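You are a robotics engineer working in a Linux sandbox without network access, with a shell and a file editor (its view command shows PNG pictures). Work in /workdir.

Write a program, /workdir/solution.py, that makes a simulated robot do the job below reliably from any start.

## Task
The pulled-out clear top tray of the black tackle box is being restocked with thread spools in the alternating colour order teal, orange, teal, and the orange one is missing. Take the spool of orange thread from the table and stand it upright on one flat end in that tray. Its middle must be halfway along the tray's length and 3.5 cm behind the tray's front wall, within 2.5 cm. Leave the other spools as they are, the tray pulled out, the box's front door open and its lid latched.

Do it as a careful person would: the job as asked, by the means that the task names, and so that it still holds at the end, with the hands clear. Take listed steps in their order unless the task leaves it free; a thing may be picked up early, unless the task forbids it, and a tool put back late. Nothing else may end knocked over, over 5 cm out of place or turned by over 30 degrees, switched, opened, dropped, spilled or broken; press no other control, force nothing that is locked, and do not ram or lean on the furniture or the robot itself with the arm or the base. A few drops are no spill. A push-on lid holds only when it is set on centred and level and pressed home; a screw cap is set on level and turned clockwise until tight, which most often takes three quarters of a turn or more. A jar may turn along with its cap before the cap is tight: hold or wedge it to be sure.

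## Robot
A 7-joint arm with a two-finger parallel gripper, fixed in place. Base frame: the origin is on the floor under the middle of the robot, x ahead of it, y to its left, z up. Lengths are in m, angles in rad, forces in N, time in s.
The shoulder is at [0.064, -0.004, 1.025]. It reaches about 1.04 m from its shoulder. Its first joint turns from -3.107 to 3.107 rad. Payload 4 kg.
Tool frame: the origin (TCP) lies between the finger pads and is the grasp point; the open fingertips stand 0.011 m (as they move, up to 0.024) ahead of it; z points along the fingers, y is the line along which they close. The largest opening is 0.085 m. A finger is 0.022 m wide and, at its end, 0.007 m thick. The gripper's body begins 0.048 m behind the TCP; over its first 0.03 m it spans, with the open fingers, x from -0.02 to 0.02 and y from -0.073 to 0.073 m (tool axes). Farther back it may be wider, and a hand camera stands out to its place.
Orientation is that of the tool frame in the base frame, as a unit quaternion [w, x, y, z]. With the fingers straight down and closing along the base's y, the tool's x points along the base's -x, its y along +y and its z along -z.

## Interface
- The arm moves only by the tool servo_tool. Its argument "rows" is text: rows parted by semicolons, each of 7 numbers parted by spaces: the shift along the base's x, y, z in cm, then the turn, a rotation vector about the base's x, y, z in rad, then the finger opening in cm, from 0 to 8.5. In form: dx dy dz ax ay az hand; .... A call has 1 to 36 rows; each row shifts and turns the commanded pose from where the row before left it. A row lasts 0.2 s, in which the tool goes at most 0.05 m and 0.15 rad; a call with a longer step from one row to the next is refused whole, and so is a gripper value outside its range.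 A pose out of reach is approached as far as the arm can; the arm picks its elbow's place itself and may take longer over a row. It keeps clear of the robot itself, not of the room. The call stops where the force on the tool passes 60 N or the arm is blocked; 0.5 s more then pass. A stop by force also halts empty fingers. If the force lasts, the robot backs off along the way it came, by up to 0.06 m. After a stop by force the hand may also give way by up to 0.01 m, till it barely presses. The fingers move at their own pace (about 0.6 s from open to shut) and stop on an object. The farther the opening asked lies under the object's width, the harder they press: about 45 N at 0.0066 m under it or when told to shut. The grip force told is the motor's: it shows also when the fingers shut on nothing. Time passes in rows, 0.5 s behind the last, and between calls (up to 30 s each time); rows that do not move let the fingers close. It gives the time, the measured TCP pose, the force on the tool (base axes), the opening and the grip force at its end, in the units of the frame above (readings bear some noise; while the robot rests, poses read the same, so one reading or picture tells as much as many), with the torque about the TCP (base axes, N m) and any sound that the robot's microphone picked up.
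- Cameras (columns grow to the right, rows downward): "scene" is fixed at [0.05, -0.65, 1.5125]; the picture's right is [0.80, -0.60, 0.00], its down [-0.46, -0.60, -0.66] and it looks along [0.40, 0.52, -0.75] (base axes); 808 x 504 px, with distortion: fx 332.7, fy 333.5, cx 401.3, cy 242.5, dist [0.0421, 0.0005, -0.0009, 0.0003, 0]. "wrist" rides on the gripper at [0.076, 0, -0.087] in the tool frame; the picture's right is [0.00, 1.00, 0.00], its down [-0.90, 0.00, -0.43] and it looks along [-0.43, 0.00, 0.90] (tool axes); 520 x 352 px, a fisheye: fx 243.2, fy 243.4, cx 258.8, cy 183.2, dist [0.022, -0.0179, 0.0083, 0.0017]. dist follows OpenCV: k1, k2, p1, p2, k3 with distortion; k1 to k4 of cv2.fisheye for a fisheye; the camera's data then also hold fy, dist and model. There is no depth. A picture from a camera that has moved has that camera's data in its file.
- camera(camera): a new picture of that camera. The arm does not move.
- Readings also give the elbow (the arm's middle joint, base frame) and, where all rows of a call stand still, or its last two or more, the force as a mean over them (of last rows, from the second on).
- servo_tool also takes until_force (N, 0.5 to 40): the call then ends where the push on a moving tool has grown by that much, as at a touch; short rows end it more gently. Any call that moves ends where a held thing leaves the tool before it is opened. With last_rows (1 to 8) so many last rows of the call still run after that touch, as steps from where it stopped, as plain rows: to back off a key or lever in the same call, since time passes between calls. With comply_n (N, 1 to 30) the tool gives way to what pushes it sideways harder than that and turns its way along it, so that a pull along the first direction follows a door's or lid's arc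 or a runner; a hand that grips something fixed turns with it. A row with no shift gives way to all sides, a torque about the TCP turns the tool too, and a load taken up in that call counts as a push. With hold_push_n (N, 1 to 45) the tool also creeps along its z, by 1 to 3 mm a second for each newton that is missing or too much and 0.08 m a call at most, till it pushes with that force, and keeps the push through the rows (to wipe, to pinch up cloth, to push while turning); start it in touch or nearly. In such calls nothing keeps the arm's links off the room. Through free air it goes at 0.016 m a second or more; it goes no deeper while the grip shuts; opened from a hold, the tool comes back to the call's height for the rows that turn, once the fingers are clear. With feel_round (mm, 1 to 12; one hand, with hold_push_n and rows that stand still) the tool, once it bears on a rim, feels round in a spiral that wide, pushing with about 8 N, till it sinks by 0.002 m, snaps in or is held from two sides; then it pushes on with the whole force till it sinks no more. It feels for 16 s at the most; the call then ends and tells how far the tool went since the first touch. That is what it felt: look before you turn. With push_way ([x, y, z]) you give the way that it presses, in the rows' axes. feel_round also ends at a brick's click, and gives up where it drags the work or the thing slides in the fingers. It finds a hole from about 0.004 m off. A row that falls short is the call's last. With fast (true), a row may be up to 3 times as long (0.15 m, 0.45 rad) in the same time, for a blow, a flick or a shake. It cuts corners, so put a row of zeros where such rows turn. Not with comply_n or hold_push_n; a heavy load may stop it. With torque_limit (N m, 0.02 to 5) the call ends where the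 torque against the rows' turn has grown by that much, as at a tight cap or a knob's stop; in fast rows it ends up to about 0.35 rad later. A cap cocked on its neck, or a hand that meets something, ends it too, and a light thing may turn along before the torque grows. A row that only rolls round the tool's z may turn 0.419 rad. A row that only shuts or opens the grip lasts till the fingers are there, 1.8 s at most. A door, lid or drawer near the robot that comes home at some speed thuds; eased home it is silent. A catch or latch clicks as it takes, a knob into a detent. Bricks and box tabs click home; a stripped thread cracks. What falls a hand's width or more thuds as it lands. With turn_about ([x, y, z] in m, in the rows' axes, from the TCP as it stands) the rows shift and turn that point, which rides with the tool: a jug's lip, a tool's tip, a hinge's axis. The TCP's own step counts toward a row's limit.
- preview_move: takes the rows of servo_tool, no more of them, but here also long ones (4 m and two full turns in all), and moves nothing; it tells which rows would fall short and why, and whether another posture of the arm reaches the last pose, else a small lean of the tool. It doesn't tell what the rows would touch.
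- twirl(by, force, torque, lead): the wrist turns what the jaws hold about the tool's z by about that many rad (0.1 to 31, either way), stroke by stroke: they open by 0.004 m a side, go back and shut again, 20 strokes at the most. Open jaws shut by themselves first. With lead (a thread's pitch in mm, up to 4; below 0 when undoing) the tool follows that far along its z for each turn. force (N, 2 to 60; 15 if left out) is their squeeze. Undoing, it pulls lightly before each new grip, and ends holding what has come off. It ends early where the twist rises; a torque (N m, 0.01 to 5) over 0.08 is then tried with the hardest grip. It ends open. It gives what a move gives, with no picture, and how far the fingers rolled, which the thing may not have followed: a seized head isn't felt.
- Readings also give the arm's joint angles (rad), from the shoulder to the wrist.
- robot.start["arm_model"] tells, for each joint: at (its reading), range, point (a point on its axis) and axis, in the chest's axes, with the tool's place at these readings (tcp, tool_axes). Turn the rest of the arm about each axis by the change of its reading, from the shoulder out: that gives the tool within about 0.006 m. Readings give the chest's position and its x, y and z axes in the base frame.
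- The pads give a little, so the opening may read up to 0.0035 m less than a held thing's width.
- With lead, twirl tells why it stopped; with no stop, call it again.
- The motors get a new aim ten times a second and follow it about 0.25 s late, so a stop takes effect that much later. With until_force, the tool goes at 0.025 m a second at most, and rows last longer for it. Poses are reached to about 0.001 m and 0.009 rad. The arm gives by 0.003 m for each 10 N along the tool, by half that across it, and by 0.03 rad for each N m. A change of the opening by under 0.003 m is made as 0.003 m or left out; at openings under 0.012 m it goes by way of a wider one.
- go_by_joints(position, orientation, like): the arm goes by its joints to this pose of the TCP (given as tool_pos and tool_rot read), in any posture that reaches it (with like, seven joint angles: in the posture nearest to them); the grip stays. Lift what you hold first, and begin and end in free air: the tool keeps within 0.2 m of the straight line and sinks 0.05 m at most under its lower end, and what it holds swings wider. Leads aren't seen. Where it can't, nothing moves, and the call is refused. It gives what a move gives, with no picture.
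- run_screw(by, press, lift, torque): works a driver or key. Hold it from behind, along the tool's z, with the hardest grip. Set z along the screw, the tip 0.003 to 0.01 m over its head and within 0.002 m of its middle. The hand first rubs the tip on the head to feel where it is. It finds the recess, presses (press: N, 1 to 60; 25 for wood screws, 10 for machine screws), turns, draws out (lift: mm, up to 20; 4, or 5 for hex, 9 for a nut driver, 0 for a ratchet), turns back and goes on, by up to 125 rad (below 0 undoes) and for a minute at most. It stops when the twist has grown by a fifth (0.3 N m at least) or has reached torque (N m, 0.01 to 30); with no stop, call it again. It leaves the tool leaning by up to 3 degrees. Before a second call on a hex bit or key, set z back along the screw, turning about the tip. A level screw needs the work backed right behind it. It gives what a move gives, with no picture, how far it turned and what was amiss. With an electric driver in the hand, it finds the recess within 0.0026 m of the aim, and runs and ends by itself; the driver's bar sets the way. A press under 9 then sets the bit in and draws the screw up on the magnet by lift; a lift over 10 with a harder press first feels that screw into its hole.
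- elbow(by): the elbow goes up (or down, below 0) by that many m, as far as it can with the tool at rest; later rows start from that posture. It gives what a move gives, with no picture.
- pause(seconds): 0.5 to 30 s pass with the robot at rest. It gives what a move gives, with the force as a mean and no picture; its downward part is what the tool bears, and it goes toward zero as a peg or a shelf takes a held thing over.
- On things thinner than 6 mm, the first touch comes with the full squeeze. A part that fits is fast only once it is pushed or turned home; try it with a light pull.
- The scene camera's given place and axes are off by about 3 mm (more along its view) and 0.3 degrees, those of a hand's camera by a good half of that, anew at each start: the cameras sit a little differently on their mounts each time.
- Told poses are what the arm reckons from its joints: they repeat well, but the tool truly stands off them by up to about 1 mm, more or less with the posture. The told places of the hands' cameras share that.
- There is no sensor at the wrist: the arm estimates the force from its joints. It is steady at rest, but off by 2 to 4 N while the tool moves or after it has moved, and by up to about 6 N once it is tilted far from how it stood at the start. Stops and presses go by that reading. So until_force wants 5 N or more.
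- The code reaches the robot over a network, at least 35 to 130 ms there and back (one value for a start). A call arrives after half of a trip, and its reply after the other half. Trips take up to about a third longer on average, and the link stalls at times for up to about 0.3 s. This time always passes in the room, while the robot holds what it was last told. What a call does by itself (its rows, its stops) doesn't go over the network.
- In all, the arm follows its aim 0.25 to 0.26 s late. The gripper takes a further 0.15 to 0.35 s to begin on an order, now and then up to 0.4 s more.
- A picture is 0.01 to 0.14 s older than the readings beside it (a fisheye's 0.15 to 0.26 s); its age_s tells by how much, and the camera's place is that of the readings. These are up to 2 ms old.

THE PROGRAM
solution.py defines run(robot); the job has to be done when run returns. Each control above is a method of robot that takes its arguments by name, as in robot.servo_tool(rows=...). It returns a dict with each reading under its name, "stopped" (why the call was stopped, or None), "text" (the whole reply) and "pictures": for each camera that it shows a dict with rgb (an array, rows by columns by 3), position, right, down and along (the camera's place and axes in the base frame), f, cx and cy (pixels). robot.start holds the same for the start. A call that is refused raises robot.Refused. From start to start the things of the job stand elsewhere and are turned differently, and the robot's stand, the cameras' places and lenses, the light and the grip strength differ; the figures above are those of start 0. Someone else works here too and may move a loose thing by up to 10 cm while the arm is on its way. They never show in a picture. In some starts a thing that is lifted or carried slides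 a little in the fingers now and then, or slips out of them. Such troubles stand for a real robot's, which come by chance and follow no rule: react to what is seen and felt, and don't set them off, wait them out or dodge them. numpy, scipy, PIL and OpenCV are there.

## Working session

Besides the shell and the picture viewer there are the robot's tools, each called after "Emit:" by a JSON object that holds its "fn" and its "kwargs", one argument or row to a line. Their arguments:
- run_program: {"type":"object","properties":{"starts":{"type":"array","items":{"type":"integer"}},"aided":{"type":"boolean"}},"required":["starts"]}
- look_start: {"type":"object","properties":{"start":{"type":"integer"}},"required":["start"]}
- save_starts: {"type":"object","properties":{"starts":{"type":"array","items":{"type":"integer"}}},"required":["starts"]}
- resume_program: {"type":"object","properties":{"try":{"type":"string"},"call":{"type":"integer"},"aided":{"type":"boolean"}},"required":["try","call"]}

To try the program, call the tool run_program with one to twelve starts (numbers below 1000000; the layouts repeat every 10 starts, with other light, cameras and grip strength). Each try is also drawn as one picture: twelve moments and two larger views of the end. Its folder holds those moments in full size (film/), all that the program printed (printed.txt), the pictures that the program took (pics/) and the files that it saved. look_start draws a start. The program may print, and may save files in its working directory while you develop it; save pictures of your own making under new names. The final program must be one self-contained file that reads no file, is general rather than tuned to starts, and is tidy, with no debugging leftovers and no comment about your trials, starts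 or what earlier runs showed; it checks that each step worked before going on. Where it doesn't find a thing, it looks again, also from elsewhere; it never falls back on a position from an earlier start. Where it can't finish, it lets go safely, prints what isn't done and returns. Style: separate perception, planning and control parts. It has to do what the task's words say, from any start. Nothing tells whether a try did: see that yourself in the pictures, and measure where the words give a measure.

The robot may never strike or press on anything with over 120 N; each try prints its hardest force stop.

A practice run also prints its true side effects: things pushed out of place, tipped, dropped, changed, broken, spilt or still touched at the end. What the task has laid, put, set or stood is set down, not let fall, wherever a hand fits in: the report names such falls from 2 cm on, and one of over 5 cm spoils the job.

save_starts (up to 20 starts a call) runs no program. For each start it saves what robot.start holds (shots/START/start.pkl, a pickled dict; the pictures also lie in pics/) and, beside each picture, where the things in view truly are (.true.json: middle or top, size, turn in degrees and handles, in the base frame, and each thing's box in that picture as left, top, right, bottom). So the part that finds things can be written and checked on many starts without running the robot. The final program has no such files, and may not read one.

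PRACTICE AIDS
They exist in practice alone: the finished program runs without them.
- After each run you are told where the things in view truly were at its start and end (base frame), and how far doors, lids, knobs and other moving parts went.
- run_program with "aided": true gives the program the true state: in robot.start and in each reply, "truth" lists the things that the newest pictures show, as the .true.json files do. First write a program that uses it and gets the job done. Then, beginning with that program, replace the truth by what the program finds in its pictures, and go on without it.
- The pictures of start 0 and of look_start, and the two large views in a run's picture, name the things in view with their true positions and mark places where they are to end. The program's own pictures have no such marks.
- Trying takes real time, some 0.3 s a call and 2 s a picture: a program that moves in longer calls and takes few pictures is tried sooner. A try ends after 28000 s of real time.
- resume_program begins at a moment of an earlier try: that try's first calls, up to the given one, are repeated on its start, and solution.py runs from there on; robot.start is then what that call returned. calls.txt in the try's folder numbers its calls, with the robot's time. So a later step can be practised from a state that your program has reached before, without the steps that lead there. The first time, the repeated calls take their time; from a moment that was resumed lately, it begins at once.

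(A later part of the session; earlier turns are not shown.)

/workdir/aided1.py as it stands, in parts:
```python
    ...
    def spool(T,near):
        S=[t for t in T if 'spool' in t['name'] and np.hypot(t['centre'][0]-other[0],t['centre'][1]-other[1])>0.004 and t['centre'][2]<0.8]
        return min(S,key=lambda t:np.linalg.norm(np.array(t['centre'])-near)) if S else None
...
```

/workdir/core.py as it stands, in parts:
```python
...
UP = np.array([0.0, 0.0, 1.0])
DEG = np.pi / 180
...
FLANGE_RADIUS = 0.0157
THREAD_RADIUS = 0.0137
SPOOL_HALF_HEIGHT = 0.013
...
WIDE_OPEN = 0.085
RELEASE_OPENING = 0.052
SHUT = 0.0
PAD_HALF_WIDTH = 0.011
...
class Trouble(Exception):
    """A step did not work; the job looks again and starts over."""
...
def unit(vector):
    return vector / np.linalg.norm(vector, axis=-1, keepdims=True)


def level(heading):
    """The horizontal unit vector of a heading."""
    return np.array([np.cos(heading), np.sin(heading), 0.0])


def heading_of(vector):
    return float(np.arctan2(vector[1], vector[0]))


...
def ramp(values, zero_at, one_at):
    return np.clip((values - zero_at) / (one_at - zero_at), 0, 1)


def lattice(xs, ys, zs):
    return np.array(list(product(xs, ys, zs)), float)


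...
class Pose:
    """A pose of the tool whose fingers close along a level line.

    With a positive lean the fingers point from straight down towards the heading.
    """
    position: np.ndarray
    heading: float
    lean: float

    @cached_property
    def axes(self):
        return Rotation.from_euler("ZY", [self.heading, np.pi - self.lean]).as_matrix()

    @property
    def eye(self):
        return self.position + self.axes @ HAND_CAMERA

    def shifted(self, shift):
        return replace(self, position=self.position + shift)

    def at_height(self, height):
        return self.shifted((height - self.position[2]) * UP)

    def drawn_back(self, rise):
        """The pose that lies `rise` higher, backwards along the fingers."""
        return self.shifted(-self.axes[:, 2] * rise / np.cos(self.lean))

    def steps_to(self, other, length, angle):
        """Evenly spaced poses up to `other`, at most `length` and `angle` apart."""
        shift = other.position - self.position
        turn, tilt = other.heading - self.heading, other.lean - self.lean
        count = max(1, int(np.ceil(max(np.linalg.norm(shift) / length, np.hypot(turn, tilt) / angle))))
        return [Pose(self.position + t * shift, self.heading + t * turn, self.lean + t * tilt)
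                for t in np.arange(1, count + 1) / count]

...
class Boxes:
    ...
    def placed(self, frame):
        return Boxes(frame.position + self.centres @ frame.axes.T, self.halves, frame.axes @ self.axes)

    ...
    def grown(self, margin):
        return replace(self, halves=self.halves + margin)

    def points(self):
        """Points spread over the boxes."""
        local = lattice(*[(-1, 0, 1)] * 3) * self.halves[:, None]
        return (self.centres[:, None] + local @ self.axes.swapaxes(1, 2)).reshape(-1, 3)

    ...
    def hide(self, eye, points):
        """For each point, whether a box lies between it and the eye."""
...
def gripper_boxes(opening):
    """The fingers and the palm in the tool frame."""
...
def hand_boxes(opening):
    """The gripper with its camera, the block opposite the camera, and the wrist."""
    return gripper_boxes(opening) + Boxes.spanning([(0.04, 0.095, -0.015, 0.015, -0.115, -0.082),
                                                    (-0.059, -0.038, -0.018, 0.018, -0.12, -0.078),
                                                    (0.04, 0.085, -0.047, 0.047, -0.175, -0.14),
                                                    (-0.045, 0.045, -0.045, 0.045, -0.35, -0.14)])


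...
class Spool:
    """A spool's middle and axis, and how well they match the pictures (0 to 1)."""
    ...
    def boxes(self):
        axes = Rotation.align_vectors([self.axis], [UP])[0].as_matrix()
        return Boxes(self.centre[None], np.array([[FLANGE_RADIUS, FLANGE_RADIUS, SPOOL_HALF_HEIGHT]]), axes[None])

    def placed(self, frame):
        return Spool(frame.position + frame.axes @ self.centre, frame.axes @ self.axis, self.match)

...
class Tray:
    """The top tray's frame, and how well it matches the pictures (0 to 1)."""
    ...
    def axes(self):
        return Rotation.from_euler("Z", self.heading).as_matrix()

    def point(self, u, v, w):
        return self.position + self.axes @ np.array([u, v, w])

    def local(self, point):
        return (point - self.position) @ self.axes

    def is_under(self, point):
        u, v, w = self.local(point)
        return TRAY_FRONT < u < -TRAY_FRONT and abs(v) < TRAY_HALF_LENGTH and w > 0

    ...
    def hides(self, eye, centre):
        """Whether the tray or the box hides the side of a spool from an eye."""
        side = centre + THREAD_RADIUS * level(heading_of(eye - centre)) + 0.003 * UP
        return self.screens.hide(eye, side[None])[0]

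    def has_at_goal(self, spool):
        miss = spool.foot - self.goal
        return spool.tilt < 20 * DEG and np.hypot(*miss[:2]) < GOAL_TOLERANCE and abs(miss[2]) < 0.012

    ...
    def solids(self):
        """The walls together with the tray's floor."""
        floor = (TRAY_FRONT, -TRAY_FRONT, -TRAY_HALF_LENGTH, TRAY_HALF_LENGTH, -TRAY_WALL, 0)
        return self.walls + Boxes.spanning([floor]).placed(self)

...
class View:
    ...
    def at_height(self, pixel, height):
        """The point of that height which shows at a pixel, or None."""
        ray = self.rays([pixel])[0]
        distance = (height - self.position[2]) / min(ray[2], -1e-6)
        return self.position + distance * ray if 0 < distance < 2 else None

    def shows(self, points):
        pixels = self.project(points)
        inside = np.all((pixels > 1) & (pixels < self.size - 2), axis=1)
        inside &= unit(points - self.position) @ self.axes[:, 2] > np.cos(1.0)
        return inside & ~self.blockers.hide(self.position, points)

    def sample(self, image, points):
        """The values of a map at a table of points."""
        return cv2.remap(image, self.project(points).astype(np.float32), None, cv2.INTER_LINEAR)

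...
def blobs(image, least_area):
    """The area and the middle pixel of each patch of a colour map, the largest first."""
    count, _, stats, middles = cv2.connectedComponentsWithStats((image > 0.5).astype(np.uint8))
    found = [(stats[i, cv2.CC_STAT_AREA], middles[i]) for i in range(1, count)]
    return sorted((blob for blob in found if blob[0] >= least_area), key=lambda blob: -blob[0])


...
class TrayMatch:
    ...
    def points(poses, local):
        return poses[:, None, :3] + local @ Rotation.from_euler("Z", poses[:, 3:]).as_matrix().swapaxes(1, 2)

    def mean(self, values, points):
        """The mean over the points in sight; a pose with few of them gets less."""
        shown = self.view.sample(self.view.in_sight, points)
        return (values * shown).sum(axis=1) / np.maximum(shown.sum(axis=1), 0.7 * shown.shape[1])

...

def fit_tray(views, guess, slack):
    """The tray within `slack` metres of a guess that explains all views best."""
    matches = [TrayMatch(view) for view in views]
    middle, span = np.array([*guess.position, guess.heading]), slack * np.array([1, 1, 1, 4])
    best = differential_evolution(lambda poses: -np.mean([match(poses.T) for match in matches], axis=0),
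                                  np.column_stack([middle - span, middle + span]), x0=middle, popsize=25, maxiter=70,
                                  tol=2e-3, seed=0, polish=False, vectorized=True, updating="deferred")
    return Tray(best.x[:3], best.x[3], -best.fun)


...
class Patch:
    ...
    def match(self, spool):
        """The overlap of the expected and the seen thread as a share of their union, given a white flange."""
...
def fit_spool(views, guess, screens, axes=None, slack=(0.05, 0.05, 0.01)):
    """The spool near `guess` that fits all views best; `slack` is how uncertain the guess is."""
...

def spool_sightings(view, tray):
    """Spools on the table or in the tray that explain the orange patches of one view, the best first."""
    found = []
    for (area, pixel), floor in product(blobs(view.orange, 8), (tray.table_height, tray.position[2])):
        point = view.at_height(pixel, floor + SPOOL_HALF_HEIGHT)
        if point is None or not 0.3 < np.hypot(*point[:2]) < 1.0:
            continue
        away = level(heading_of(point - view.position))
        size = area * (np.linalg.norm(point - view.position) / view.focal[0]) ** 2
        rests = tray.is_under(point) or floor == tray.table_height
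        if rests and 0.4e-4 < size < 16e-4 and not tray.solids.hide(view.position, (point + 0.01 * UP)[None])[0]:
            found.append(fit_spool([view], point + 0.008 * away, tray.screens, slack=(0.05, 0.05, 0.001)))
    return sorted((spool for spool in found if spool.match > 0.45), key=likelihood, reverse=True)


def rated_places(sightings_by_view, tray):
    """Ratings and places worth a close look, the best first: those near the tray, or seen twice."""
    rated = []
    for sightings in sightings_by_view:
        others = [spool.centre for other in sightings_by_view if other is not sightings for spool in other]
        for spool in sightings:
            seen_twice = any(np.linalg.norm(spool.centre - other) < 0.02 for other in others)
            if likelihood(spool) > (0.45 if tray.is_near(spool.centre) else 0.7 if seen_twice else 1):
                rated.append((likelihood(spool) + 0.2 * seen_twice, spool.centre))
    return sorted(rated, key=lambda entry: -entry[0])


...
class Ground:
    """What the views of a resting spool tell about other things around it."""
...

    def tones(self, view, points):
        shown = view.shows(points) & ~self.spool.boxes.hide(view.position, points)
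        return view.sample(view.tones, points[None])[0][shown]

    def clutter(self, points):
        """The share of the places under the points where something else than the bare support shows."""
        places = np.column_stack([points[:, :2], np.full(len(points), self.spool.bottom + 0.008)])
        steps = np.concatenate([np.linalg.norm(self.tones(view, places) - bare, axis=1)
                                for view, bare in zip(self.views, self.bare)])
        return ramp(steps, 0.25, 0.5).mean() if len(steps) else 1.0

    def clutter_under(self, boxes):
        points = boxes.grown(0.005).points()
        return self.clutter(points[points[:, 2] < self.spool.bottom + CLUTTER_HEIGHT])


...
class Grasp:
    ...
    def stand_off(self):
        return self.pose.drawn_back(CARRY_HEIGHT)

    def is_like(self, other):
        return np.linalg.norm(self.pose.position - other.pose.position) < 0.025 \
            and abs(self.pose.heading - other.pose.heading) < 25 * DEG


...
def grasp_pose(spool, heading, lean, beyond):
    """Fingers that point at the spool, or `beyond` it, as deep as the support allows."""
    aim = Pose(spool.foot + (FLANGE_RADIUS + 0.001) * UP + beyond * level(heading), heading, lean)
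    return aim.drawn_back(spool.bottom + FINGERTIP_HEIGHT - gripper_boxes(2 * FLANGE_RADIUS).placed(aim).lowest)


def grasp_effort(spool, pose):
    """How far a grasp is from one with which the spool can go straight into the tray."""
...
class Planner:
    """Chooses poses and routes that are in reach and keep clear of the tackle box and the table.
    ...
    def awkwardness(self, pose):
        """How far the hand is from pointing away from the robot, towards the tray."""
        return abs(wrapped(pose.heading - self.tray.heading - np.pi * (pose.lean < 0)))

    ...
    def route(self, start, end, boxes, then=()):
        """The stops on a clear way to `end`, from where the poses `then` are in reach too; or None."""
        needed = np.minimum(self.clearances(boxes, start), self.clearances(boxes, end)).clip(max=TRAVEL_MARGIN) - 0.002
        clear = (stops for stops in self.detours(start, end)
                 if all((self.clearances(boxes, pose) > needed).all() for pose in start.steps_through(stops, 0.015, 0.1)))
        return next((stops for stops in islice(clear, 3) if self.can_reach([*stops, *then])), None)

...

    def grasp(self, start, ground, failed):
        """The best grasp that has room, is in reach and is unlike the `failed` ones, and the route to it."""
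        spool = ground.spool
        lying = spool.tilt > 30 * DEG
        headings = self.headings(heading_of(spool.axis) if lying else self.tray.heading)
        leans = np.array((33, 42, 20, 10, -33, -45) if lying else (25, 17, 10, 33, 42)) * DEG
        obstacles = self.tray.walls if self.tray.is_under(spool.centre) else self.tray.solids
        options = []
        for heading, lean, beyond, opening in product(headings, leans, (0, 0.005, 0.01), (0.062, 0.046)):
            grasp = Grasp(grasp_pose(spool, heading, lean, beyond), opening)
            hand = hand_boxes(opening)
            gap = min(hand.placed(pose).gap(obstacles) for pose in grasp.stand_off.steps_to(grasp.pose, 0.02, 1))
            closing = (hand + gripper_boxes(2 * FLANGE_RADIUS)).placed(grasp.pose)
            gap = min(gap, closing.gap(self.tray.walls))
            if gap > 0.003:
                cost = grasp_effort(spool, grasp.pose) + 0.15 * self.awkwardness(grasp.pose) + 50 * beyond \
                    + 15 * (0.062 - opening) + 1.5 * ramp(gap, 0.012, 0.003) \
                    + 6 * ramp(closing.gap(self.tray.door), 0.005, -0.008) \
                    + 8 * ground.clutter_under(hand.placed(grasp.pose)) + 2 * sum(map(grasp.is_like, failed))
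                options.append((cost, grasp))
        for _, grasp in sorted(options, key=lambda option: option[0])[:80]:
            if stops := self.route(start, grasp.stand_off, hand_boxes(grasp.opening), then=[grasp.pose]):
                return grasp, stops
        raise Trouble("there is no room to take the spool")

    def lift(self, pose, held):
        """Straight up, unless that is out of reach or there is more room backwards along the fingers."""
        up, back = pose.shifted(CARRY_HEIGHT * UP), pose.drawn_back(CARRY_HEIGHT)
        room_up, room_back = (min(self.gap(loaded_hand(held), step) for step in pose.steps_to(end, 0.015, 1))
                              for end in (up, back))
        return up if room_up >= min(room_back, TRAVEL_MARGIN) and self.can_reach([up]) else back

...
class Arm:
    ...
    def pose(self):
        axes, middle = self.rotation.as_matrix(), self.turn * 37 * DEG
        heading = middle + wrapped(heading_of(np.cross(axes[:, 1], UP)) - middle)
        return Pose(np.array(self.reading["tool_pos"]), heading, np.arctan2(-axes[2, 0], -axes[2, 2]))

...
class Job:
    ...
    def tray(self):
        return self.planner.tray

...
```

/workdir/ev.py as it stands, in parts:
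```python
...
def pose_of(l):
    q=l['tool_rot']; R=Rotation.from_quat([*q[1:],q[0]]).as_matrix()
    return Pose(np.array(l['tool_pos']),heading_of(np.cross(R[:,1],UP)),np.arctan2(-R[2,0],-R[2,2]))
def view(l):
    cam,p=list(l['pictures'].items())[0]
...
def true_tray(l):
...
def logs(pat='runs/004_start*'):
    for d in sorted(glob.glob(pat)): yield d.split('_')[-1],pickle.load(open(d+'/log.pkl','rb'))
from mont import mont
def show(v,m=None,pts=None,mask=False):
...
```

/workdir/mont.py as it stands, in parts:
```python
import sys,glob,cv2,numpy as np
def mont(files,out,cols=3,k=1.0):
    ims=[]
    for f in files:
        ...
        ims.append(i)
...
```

View /workdir/pics/m.png

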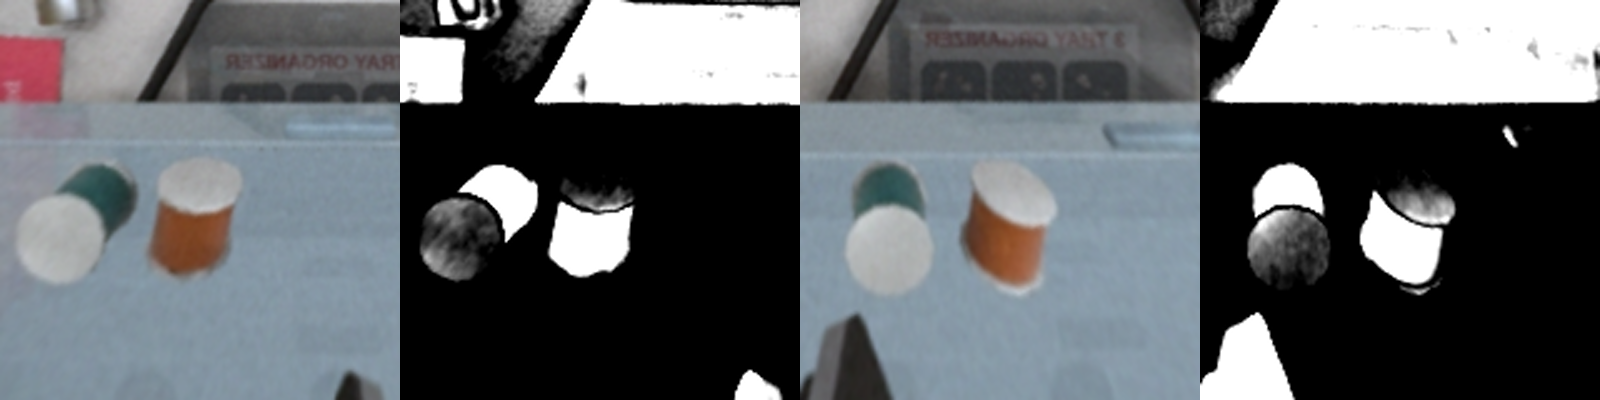

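```bash
cd /workdir && python3 - <<'E'
s=open('core.py').read()
def rep(a,b):
    global s
    assert s.count(a)==1,(s.count(a),a)
    s=s.replace(a,b)
rep("~self.spool.boxes.hide(view.position, points)","~self.spool.boxes.grown(0.003).hide(view.position, points)")
rep('''        points = boxes.grown(0.005).points()
''','''        points = np.vstack([boxes.grown(margin).points() for margin in (0.0, 0.005, 0.01)])
''')
open('core.py','w').write(s)
E
cat > t.py <<'E'
from ev import *
import re
ims=[]
for d in ['runs/014_start14']+sorted(glob.glob('runs/007_*'))+['runs/009_start2','runs/009_start9']:
    L=pickle.load(open(d+'/log.pkl','rb')); looks=[]; n=0
    for line in open(d+'/trace.txt'):
        if line.startswith('look wrist'): looks.append(int(line.split()[2]))
        if line.startswith('fit_tray'):
            m=re.search(r'T\((\[.*?\]) h(\S+)',line); tray=Tray(np.array(eval(m[1])),float(m[2])*DEG)
        m=re.match(r'inspect .* -> S\((\[.*?\]) ax(\[.*?\])',line)
        if m:
            sp=Spool(np.array(eval(m[1])),unit(np.array(eval(m[2]))))
            if tray.has_at_goal(sp) or ('014' in d and looks[-1]!=100): continue
            g=Ground([view(L[i]) for i in looks[-2:]],sp)
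            print(d[5:],len(ims),np.round(tray.local(sp.centre),2),*[' '.join('%2d'%(100*g.clutter_under(hand_boxes(o).placed(grasp_pose(sp,h*DEG,25*DEG,0)))) for h in range(-83,98,30))+' |' for o in (0.062,0.046)])
            xs=np.arange(-0.08,0.08,0.001); P=sp.foot+lattice(xs,xs,[0.008])@tray.axes.T; v=g.views[0]
            im=np.clip(v.sample(v.colour,P.reshape(160,160,3))[...,::-1],0,255).astype(np.uint8).copy(); cv2.putText(im,str(len(ims)),(2,12),0,0.5,(0,0,255)); ims.append(im)
mont(ims,'pics/m.png',9,1.2)
E
python3 t.py
```

```text
014_start14 0 [-0.04 -0.05  0.02] 20 16 14 15 23 20 18 | 11 10 10  9 19 15 10 |
007_start11 1 [-0.31  0.01 -0.1 ]  0  0  1  2  1  0  0 |  0  1  2  2  2  1  0 |
007_start19 2 [-0.31  0.01 -0.1 ]  1  2  4  6  2  0  2 |  2  5  9 10  4  2  3 |
007_start19 3 [-0.39 -0.   -0.1 ] 34 33 33 40 35 31 33 | 17 21 22 28 26 21 19 |
007_start3 4 [-0.31  0.01 -0.1 ]  0  1  3  5  2  0  1 |  1  4  7  8  4  1  2 |
007_start3 5 [-0.25  0.03 -0.1 ]  0  2  2  2  1  0  0 |  1  3  6  6  3  1  2 |
007_start4 6 [-0.31  0.   -0.1 ]  2  0  0  2  2  0  2 |  3  1  2  1  2  3  1 |
007_start7 7 [-0.31  0.01 -0.09]  0  0  0  2  1  0  0 |  1  0  1  1  1  0  0 |
007_start7 8 [-0.22  0.01 -0.1 ]  1  0  0  0  0  0  1 |  0  2  2  1  1  0  0 |
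007_start9 9 [-0.31  0.   -0.09]  1  0  0  2  2  0  1 |  1  0  0  1  1  1  0 |
009_start2 10 [-0.31  0.01 -0.1 ]  0  0  0  2  2  0  0 |  0  0  2  2  2  1  0 |
009_start2 11 [-0.33 -0.01 -0.1 ]  0  4 11 14 10  2  2 |  0  2  5  8  7  2  0 |
009_start2 12 [-0.22  0.01 -0.09]  1  0  2  2  0  0  1 |  4  6  9  4  3  2  5 |
009_start2 13 [-0.28  0.05 -0.1 ]  1  0  1  1  2  0  1 |  2  2  2  2  2  3  1 |
009_start2 14 [-0.17  0.03 -0.1 ] 10 17 13 16 20 20  6 | 12 17 17 18 21 22  8 |
009_start2 15 [-0.13  0.   -0.09] 63 54 47 50 49 52 60 | 58 51 41 42 46 49 57 |
009_start2 16 [-0.27  0.01 -0.1 ]  0  0  1  2  0  0  1 |  1  3  5  5  2  2  1 |
009_start9 17 [-0.39  0.01 -0.1 ] 29 19  8  7 14 22 28 | 13 11  3  4 10 12 12 |
009_start9 18 [-0.19  0.01 -0.09] 28 15  9  4  9 19 29 | 20 12 10 11  9 12 19 |
009_start9 19 [-0.42 -0.03 -0.09] 55 62 71 72 65 53 50 | 49 57 62 65 63 53 48 |
009_start9 20 [-0.39  0.06 -0.1 ] 32 20  7  2 13 28 30 | 16 14  6  1 10 18 17 |
009_start9 21 [-0.12  0.01 -0.09] 83 67 57 52 53 73 83 | 66 60 51 49 46 60 63 |
009_start9 22 [-0.39  0.05 -0.09] 35 24 12  5 16 31 36 | 19 18 11  4 11 20 21 |
009_start9 23 [-0.39  0.05 -0.1 ] 36 30 23 17 20 31 37 | 21 23 21 17 17 21 23 |
009_start9 24 [-0.17  0.01 -0.1 ] 12 18 16 17 18 26 14 | 14 21 16 23 22 24 14 |
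```

View /workdir/pics/m.png

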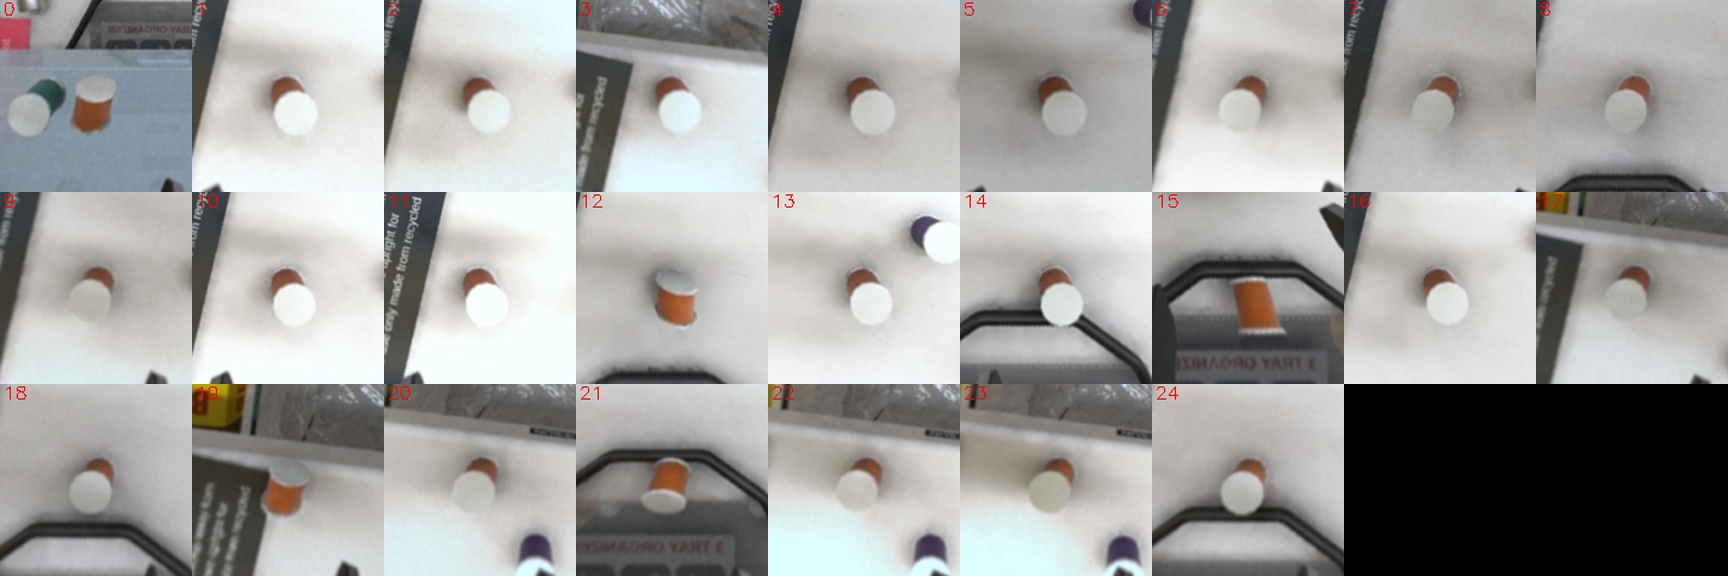

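```bash
cd /workdir && python3 - <<'E'
s=open('core.py').read()
def rep(a,b):
    global s
    assert s.count(a)==1,(s.count(a),a)
    s=s.replace(a,b)
rep('''        points = np.vstack([boxes.grown(margin).points() for margin in (0.0, 0.005, 0.01)])
''','''        points = boxes.grown(0.005).points()
''')
rep('''    @cached_property
    def frosted(self):''','''    @cached_property
    def cold_thread(self):
        """How much each pixel looks like the teal or purple thread of the other spools."""
        red, _, blue = cv2.split(self.colour)
        return ramp(self.colour.min(axis=2) / self.colour.max(axis=2), 0.72, 0.58) * ramp(blue - red, 3, 12)

    @cached_property
    def frosted(self):''')
a=s.index('def spool_sightings(view, tray):'); b=s.index('def rated_places(')
s=s[:a]+'''def thread_places(view, thread, floor):
    """Where spools on a floor of that height would have their middles, to show as the patches of a colour map."""
    for area, pixel in blobs(thread, 8):
        front = view.at_height(pixel, floor + SPOOL_HALF_HEIGHT)
        if front is not None and 0.4e-4 < area * (np.linalg.norm(front - view.position) / view.focal[0]) ** 2 < 16e-4:
            yield front + 0.009 * level(heading_of(front - view.position))


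def spool_sightings(view, tray):
    """Spools on the table or in the tray that explain the orange patches of one view, the best first."""
    places = [*thread_places(view, view.orange, tray.table_height),
              *filter(tray.is_under, thread_places(view, view.orange, tray.position[2]))]
    found = [fit_spool([view], place, tray.screens, slack=(0.05, 0.05, 0.001)) for place in places
             if 0.3 < np.hypot(*place[:2]) < 1.0 and not tray.solids.hide(view.position, (place + 0.01 * UP)[None])[0]]
    return sorted((spool for spool in found if spool.match > 0.45), key=likelihood, reverse=True)


'''+s[b:]
rep('''    def tones(self, view, points):''','''    @cached_property
    def neighbours(self):
        """The spools of other colours that both views show on the same support."""
        pairs = product(*(thread_places(view, view.cold_thread, self.spool.bottom) for view in self.views))
        return [Spool((first + second) / 2, UP) for first, second in pairs if np.linalg.norm(first - second) < 0.012]

    def tones(self, view, points):''')
a=s.index('    def grasp(self, start, ground, failed):'); b=s.index('    def lift(self, pose, held):')
s=s[:a]+'''    def grasp_cost(self, grasp, ground):
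        """How poor a grasp is; infinite if the hand would meet the tray or the box."""
        spool, swept = ground.spool, grasp.swept
        gap = swept.gap(self.tray.walls if self.tray.is_under(spool.centre) else self.tray.solids)
        if gap < 0.003:
            return np.inf
        low_things = [self.tray.door] + [other.boxes for other in ground.neighbours]
        return (grasp_effort(spool, grasp.pose) + 0.15 * self.awkwardness(grasp.pose) + 1.5 * ramp(gap, 0.012, 0.003)
                + 6 * sum(ramp(swept.gap(thing), 0.005, -0.008) for thing in low_things)
                + 8 * ground.clutter_under(hand_boxes(grasp.opening).placed(grasp.pose)))

    def grasp(self, start, ground, tried):
        """The best grasp that has room, is in reach and is unlike the `tried` ones, and the route to it."""
        lying = ground.spool.tilt > 30 * DEG
        headings = self.headings(heading_of(ground.spool.axis) if lying else self.tray.heading)
        leans = np.array((33, 42, 20, 10, -33, -45) if lying else (25, 17, 10, 33, 42)) * DEG
        options = []
        for heading, lean, beyond, narrower in product(headings, leans, (0, 0.005, 0.01), (0, 0.016)):
            grasp = Grasp(grasp_pose(ground.spool, heading, lean, beyond), GRASP_OPENING - narrower)
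            cost = self.grasp_cost(grasp, ground) + 50 * beyond + 15 * narrower + 2 * sum(map(grasp.is_like, tried))
            if cost < np.inf:
                options.append((cost, grasp))
        for _, grasp in sorted(options, key=lambda option: option[0])[:120]:
            if stops := self.route(start, grasp.stand_off, hand_boxes(grasp.opening), then=[grasp.pose]):
                return grasp, stops
        raise Trouble("there is no room to take the spool")

'''+s[b:]
rep('''    def is_like(self, other):''','''    @property
    def swept(self):
        """The room that the hand takes as it comes in and closes."""
        coming = (hand_boxes(self.opening).placed(pose) for pose in self.stand_off.steps_to(self.pose, 0.02, 1))
        return sum(coming, gripper_boxes(2 * FLANGE_RADIUS).placed(self.pose))

    def is_like(self, other):''')
rep('RELEASE_OPENING = 0.052\n','GRASP_OPENING = 0.062\nRELEASE_OPENING = 0.052\n')
open('core.py','w').write(s)
E
cat > t.py <<'E'
from ev import *
import re
for d in ['runs/014_start14','runs/014_start9']+sorted(glob.glob('runs/007_*'))+['runs/009_start2','runs/009_start9']:
    L=pickle.load(open(d+'/log.pkl','rb')); looks=[]; n=0
    for line in open(d+'/trace.txt'):
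        if line.startswith('look wrist'): looks.append(int(line.split()[2]))
        if line.startswith('fit_tray'):
            m=re.search(r'T\((\[.*?\]) h(\S+)',line); tray=Tray(np.array(eval(m[1])),float(m[2])*DEG)
        m=re.match(r'inspect .* -> S\((\[.*?\]) ax(\[.*?\])',line)
        if m:
            sp=Spool(np.array(eval(m[1])),unit(np.array(eval(m[2]))))
            if tray.has_at_goal(sp): continue
            g=Ground([view(L[i]) for i in looks[-2:]],sp)
            t0=time.time(); gr=Planner(tray,-1,lambda s:True).grasp(pose_of(L[looks[-1]]),g,[])[0]
            print(d[5:],np.round(tray.local(sp.centre)*1000),round(sp.tilt/DEG),[np.round(tray.local(o.centre)[:2]*1000).tolist() for o in g.neighbours],'h%d l%d o%.3f'%(gr.pose.heading/DEG,gr.pose.lean/DEG,gr.opening),'%.1fs'%(time.time()-t0))
E
python3 t.py
```

```text
014_start14 [-314.    6.  -94.] 0 [] h7 l25 o0.062 1.6s
014_start14 [-54. -10.  14.] 0 [] h6 l17 o0.062 0.6s
014_start14 [-42.  18.  16.] 90 [[-44.0, -97.0], [-43.0, 99.0]] h-1 l20 o0.062 0.7s
014_start14 [-315.   50.  -98.] 0 [] h-68 l25 o0.062 1.5s
014_start14 [-55. -31.  14.] 0 [] h6 l17 o0.046 0.6s
014_start14 [-43. -53.  15.] 90 [[-44.0, -96.0]] h-2 l33 o0.046 0.8s
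014_start14 [-43. -51.  15.] 90 [[-42.0, -94.0]] h-3 l20 o0.046 0.8s
014_start14 [-45. -52.  16.] 90 [[-46.0, -95.0]] h-3 l20 o0.046 0.7s
014_start14 [-339.   50.  -95.] 0 [] h66 l25 o0.062 1.6s
014_start9 [-314.    7.  -96.] 0 [] h7 l25 o0.062 1.4s
014_start9 [-53.  13.  15.] 0 [[-44.0, -94.0]] h6 l17 o0.062 0.6s
014_start9 [-15.  32.  13.] 0 [[-45.0, -98.0]] h21 l33 o0.062 0.6s
014_start9 [-46.  25.  13.] 0 [] h7 l17 o0.062 0.6s
014_start9 [-47. -44.  15.] 90 [[-42.0, 98.0]] h5 l20 o0.046 0.7s
014_start9 [-363.   37.  -95.] 0 [] h7 l25 o0.062 1.4s
007_start11 [-312.    8.  -98.] 2 [] h-37 l25 o0.062 1.4s
007_start19 [-313.    6.  -98.] 2 [] h52 l25 o0.062 1.4s
007_start19 [-395.   -4.  -98.] 3 [[-323.0, 107.0]] h-67 l17 o0.046 1.6s
007_start3 [-308.    6. -104.] 2 [] h52 l25 o0.062 1.4s
007_start3 [-248.   29. -104.] 1 [] h52 l25 o0.062 1.4s
007_start4 [-313.    1.  -96.] 2 [] h-8 l25 o0.062 1.4s
007_start7 [-315.   12.  -93.] 1 [] h8 l25 o0.062 1.4s
007_start7 [-216.   11.  -96.] 1 [] h7 l25 o0.062 1.2s
007_start9 [-315.    5.  -95.] 4 [] h-37 l25 o0.062 1.4s
009_start2 [-313.    6.  -97.] 0 [] h7 l25 o0.062 1.4s
009_start2 [-334.  -14.  -97.] 0 [] h66 l25 o0.062 1.4s
009_start2 [-216.   11.  -94.] 90 [] h5 l33 o0.062 1.5s
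009_start2 [-276.   52.  -97.] 0 [] h6 l25 o0.062 1.4s
009_start2 [-165.   27.  -97.] 0 [] h7 l33 o0.062 1.1s
009_start2 [-125.    1.  -89.] 32 [] h11 l33 o0.046 1.0s
009_start2 [-272.   10.  -97.] 0 [] h37 l25 o0.062 1.5s
009_start9 [-389.    8.  -96.] 0 [[-327.0, 104.0]] h-7 l25 o0.062 1.7s
009_start9 [-185.   14.  -94.] 0 [] h7 l25 o0.062 1.3s
009_start9 [-420.  -28.  -93.] 90 [[-325.0, 103.0]] h-5 l42 o0.062 2.0s
009_start9 [-387.   60.  -97.] 0 [[-326.0, 105.0]] h-7 l25 o0.062 1.6s
009_start9 [-124.   13.  -88.] 26 [] h6 l33 o0.046 0.8s
009_start9 [-390.   51.  -94.] 0 [[-329.0, 105.0]] h7 l25 o0.062 1.7s
009_start9 [-390.   51.  -96.] 0 [[-327.0, 105.0]] h7 l33 o0.062 1.8s
009_start9 [-172.   12.  -96.] 0 [] h-7 l33 o0.062 1.2s
```

```bash
cd /workdir && python3 - <<'E'
s=open('core.py').read()
def rep(a,b):
    global s
    assert s.count(a)==1,(s.count(a),a)
    s=s.replace(a,b)
rep('''        """The spools of other colours that both views show on the same support."""
        pairs = product(*(thread_places(view, view.cold_thread, self.spool.bottom) for view in self.views))
        return [Spool((first + second) / 2, UP) for first, second in pairs if np.linalg.norm(first - second) < 0.012]
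''','''        """The spools of other colours that stand close by."""
        places = [place for view in self.views for place in thread_places(view, view.cold_thread, self.spool.bottom)]
        return [Spool(place, UP) for place in places if np.linalg.norm(place - self.spool.centre) < 0.1]
''')
rep('''        low_things = [self.tray.door] + [other.boxes for other in ground.neighbours]
''','''        low_things = sum((other.boxes for other in ground.neighbours), self.tray.door)
''')
rep("6 * sum(ramp(swept.gap(thing), 0.005, -0.008) for thing in low_things)","6 * ramp(swept.gap(low_things), 0.005, -0.008)")
rep('''        steps = np.concatenate([np.linalg.norm(self.tones(view, places) - bare, axis=1)
                                for view, bare in zip(self.views, self.bare)])
        return ramp(steps, 0.25, 0.5).mean() if len(steps) else 1.0
''','''        steps = np.vstack([self.tones(view, places) - bare for view, bare in zip(self.views, self.bare)])
        beyond_shade = steps - 0.4 * steps.mean(axis=1, keepdims=True)
        return ramp(np.linalg.norm(beyond_shade, axis=1), 0.25, 0.5).mean() if len(steps) else 1.0
''')
open('core.py','w').write(s)
E
python3 t.py; cat > t2.py <<'E'
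from ev import *
ims=[]
for d,ii in (('014_start14',(99,100)),('014_start9',(20,21)),('009_start9',(5,6)),('007_start3',(5,)),('014_start2',(45,))):
    L=pickle.load(open('runs/'+d+'/log.pkl','rb'))
    for i in ii:
        v=view(L[i]); ims+=[show(v),show(v,v.cold_thread)]
mont(ims,'pics/m.png',4,0.8)
E
python3 t2.py
```

```text
014_start14 [-314.    6.  -94.] 0 [[-323.0, 105.0]] h7 l25 o0.062 1.8s
014_start14 [-54. -10.  14.] 0 [[-40.0, -92.0]] h6 l17 o0.062 0.6s
014_start14 [-42.  18.  16.] 90 [[-44.0, 100.0], [-42.0, 98.0]] h-1 l20 o0.062 0.7s
014_start14 [-315.   50.  -98.] 0 [] h-53 l25 o0.062 1.6s
014_start14 [-55. -31.  14.] 0 [[-40.0, -91.0]] h6 l17 o0.046 0.6s
014_start14 [-43. -53.  15.] 90 [[-44.0, -95.0], [-43.0, -97.0]] h-2 l33 o0.046 0.8s
014_start14 [-43. -51.  15.] 90 [[-44.0, -96.0], [-39.0, -91.0]] h-3 l20 o0.062 0.8s
014_start14 [-45. -52.  16.] 90 [[-46.0, -96.0], [-46.0, -95.0]] h-3 l20 o0.046 0.7s
014_start14 [-339.   50.  -95.] 0 [] h51 l25 o0.062 1.6s
014_start9 [-314.    7.  -96.] 0 [[-322.0, 105.0]] h7 l25 o0.062 1.8s
014_start9 [-53.  13.  15.] 0 [[-42.0, 98.0]] h6 l17 o0.062 0.6s
014_start9 [-15.  32.  13.] 0 [[-41.0, 97.0]] h21 l33 o0.062 0.7s
014_start9 [-46.  25.  13.] 0 [[-41.0, 105.0]] h7 l17 o0.062 0.7s
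014_start9 [-47. -44.  15.] 90 [] h5 l20 o0.046 0.8s
014_start9 [-363.   37.  -95.] 0 [] h7 l25 o0.062 1.8s
007_start11 [-312.    8.  -98.] 2 [] h7 l25 o0.062 1.8s
007_start19 [-313.    6.  -98.] 2 [] h7 l25 o0.062 1.7s
007_start19 [-395.   -4.  -98.] 3 [] h-67 l17 o0.046 1.7s
007_start3 [-308.    6. -104.] 2 [] h37 l25 o0.062 1.6s
007_start3 [-248.   29. -104.] 1 [] h7 l25 o0.062 1.5s
007_start4 [-313.    1.  -96.] 2 [[-324.0, 100.0]] h-8 l25 o0.062 1.6s
007_start7 [-315.   12.  -93.] 1 [[-325.0, 110.0]] h8 l25 o0.062 1.6s
007_start7 [-216.   11.  -96.] 1 [] h7 l25 o0.062 1.3s
007_start9 [-315.    5.  -95.] 4 [[-323.0, 103.0]] h-37 l25 o0.062 1.6s
009_start2 [-313.    6.  -97.] 0 [] h7 l25 o0.062 1.6s
009_start2 [-334.  -14.  -97.] 0 [] h51 l25 o0.062 1.6s
009_start2 [-216.   11.  -94.] 90 [] h5 l33 o0.062 1.6s
009_start2 [-276.   52.  -97.] 0 [] h6 l25 o0.062 1.6s
009_start2 [-165.   27.  -97.] 0 [] h7 l42 o0.062 1.3s
009_start2 [-125.    1.  -89.] 32 [] h11 l33 o0.046 1.1s
009_start2 [-272.   10.  -97.] 0 [] h7 l25 o0.062 1.5s
009_start9 [-389.    8.  -96.] 0 [] h-7 l25 o0.062 1.5s
009_start9 [-185.   14.  -94.] 0 [] h7 l25 o0.062 1.2s
009_start9 [-420.  -28.  -93.] 90 [] h-5 l33 o0.046 1.9s
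009_start9 [-387.   60.  -97.] 0 [[-329.0, 106.0], [-323.0, 104.0]] h7 l25 o0.062 1.7s
009_start9 [-124.   13.  -88.] 26 [] h6 l33 o0.046 0.8s
009_start9 [-390.   51.  -94.] 0 [[-332.0, 106.0], [-327.0, 103.0]] h7 l25 o0.062 1.7s
009_start9 [-390.   51.  -96.] 0 [[-330.0, 106.0], [-325.0, 104.0]] h-7 l25 o0.062 1.7s
009_start9 [-172.   12.  -96.] 0 [] h7 l42 o0.062 1.2s
```

View /workdir/pics/m.png

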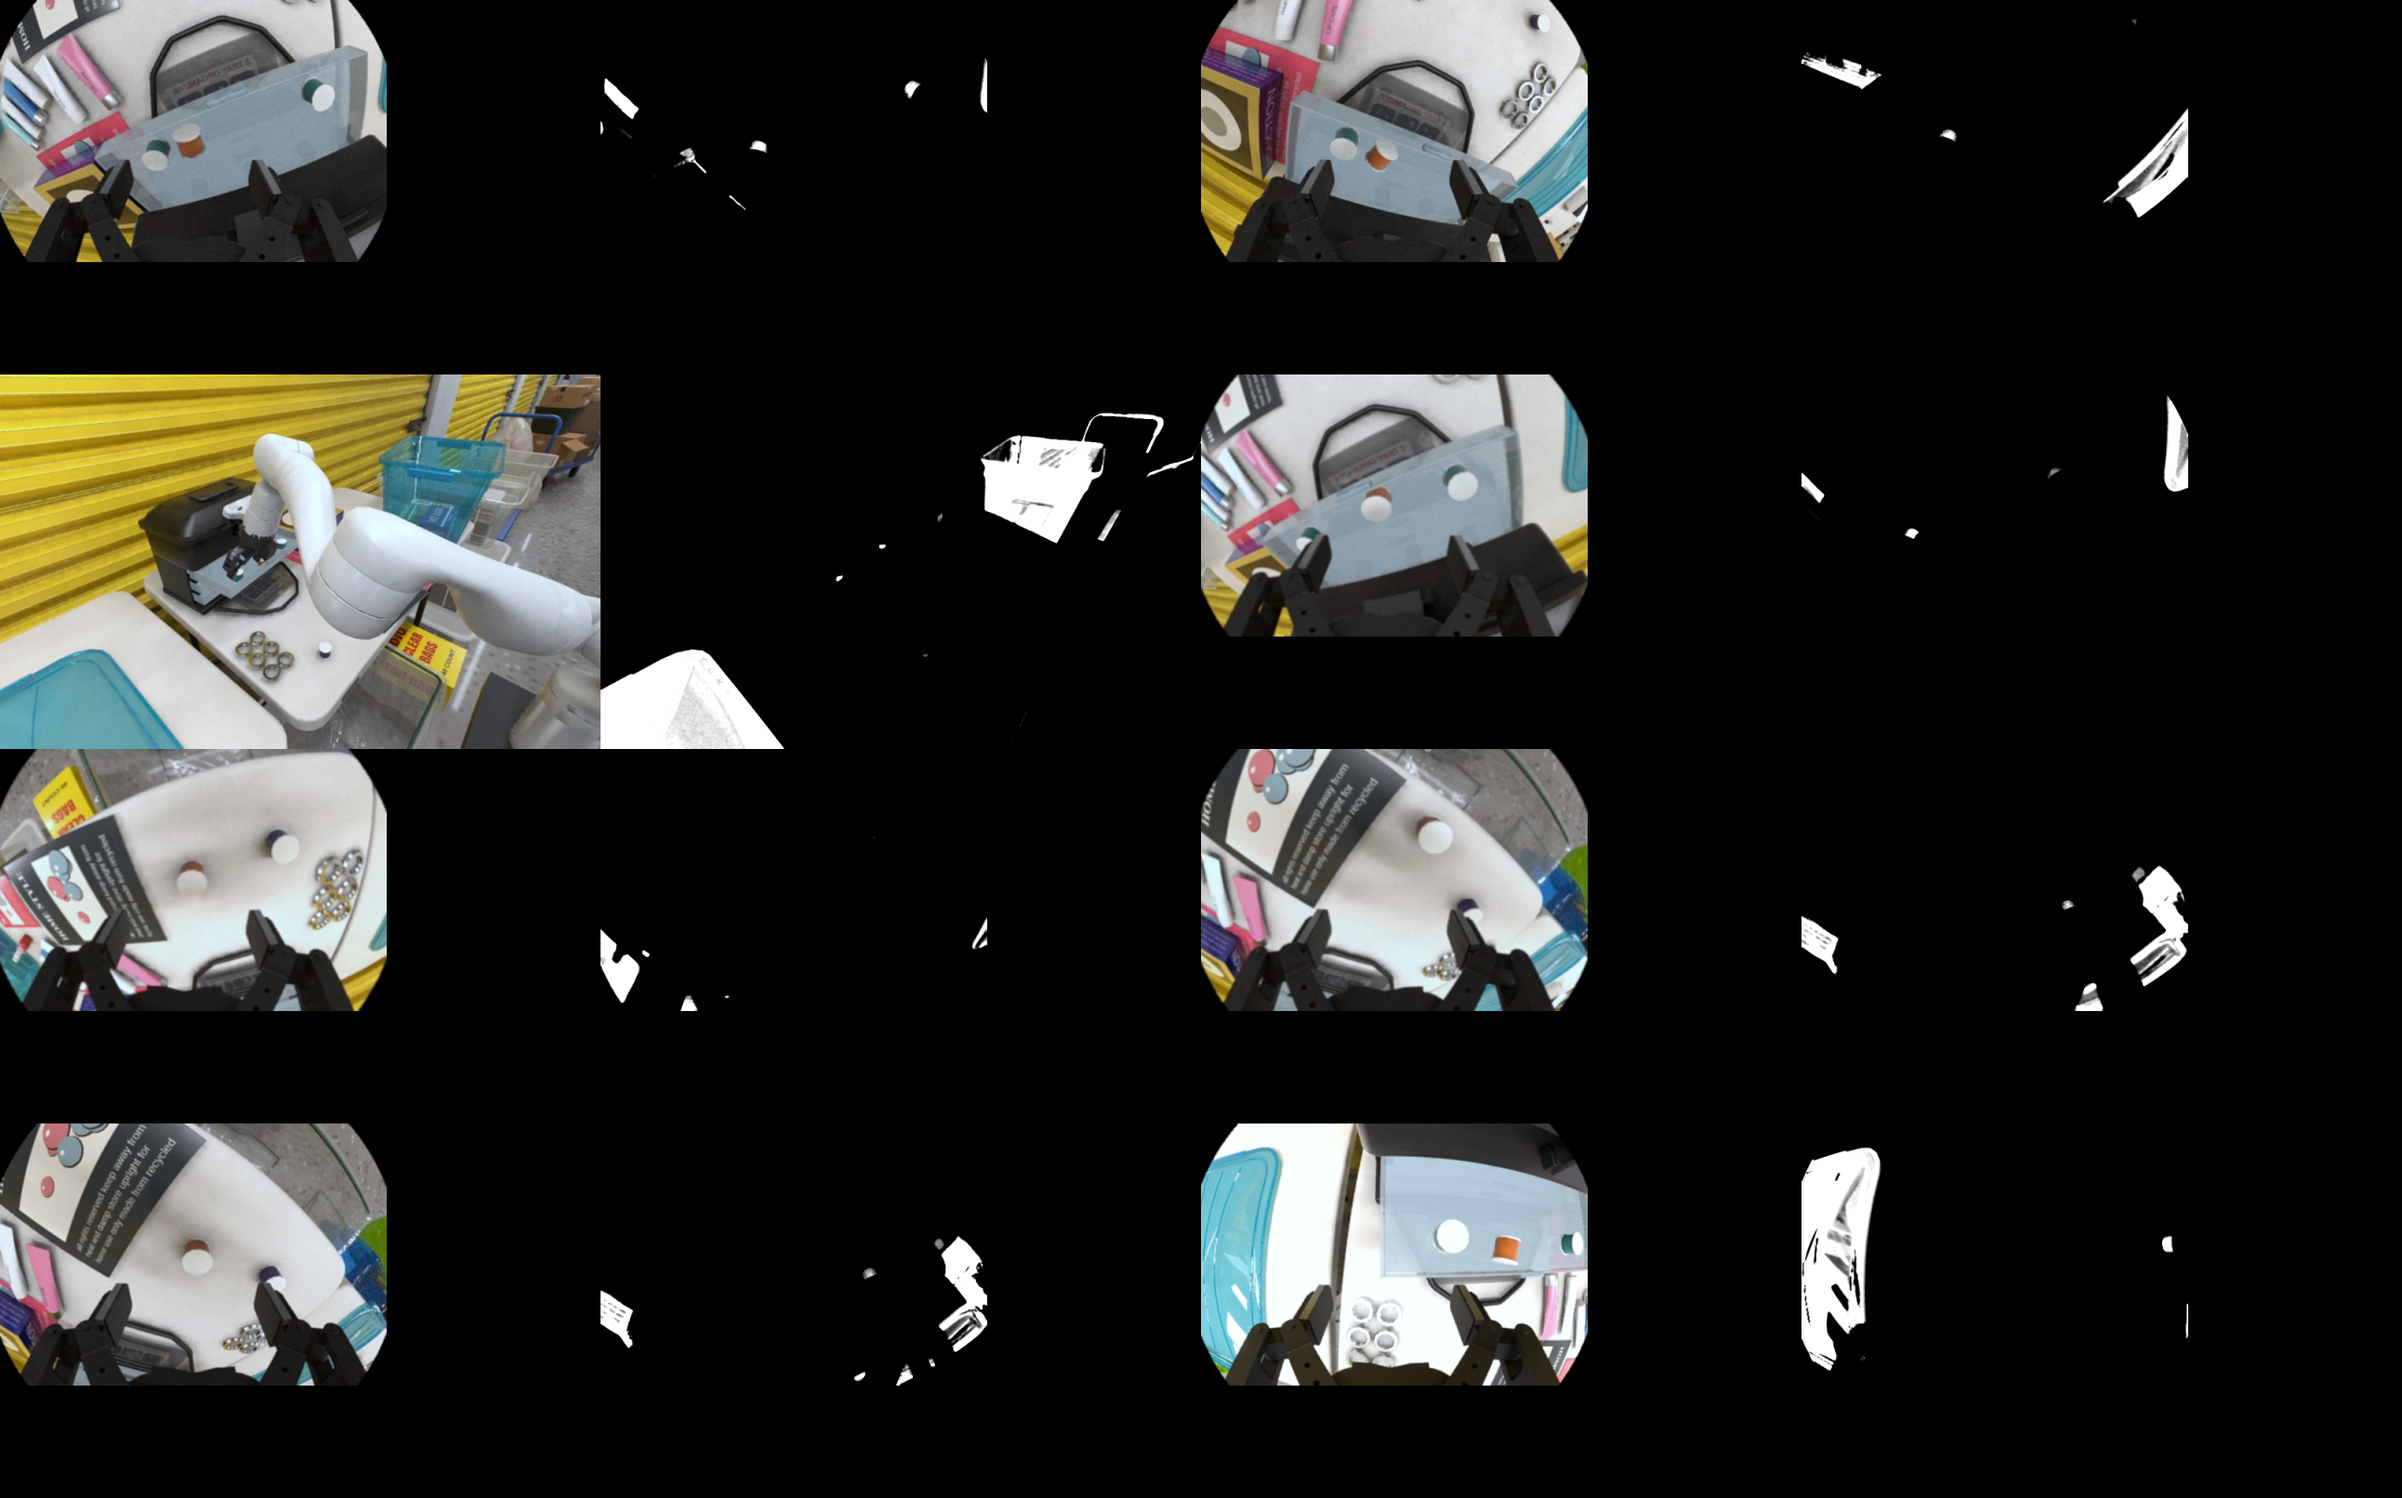

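```bash
cd /workdir && cat > t2.py <<'E'
from ev import *
for d in sorted(glob.glob('runs/007_*')+glob.glob('runs/014_*')+glob.glob('runs/009_*')):
    L=pickle.load(open(d+'/log.pkl','rb')); out={'p':[],'t':[],'cat':[],'tray':[]}
    try: tray=true_tray(L[1])
    except: continue
    for l in L[:60]:
        if 'wrist' not in l['pictures']: continue
        v=None
        for k,c in (('p',tray.point(-0.3216,0.105,-0.098)),('t',tray.point(-0.04,0.1,0.013)),('t',tray.point(-0.04,-0.1,0.013))):
            eye=np.array(l['pictures']['wrist']['position'])
            if np.linalg.norm(eye-c)>0.26 or abs(unit(eye-c)[2])>np.cos(30*DEG) or tray.hides(eye,c): continue
            v=v or view(l); p=c+THREAD_RADIUS*level(heading_of(eye-c))
            if v.shows(p[None])[0]: out[k].append(v.sample(v.colour,p[None,None])[0,0])
    E=np.array([l['elbow'] for l in L])
    print(d[5:],{k:(np.round(np.median(x,axis=0)).tolist(),np.round(np.percentile([c.min()/c.max() for c in x],[50,90]),2).tolist()) for k,x in out.items() if x},'elbow zmin %.2f'%E[:,2].min(),np.round(E[E[:,2].argmin()],2))
E
python3 t2.py
```

```text
009_start14 {'p': ([59.0, 50.0, 76.0], [0.66, 0.72]), 't': ([38.0, 76.0, 76.0], [0.49, 0.52])} elbow zmin 0.96 [ 0.11 -0.41  0.96]
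009_start2 {'p': ([74.0, 61.0, 92.0], [0.66, 0.7]), 't': ([45.0, 89.0, 91.0], [0.52, 0.54])} elbow zmin 0.99 [ 0.28 -0.36  0.99]
009_start9 {'p': ([62.0, 51.0, 80.0], [0.61, 0.7]), 't': ([50.0, 91.0, 91.0], [0.53, 0.65])} elbow zmin 1.09 [ 0.38 -0.27  1.09]
014_start14 {'p': ([56.0, 48.0, 75.0], [0.65, 0.7]), 't': ([41.0, 83.0, 83.0], [0.48, 0.59])} elbow zmin 1.09 [0.47 0.06 1.09]
014_start2 {'p': ([67.0, 57.0, 85.0], [0.64, 0.7]), 't': ([49.0, 103.0, 103.0], [0.48, 0.6])} elbow zmin 1.14 [0.4  0.22 1.14]
014_start9 {'p': ([54.0, 43.0, 71.0], [0.63, 0.7]), 't': ([45.0, 85.0, 85.0], [0.53, 0.64])} elbow zmin 1.19 [0.31 0.3  1.19]
```

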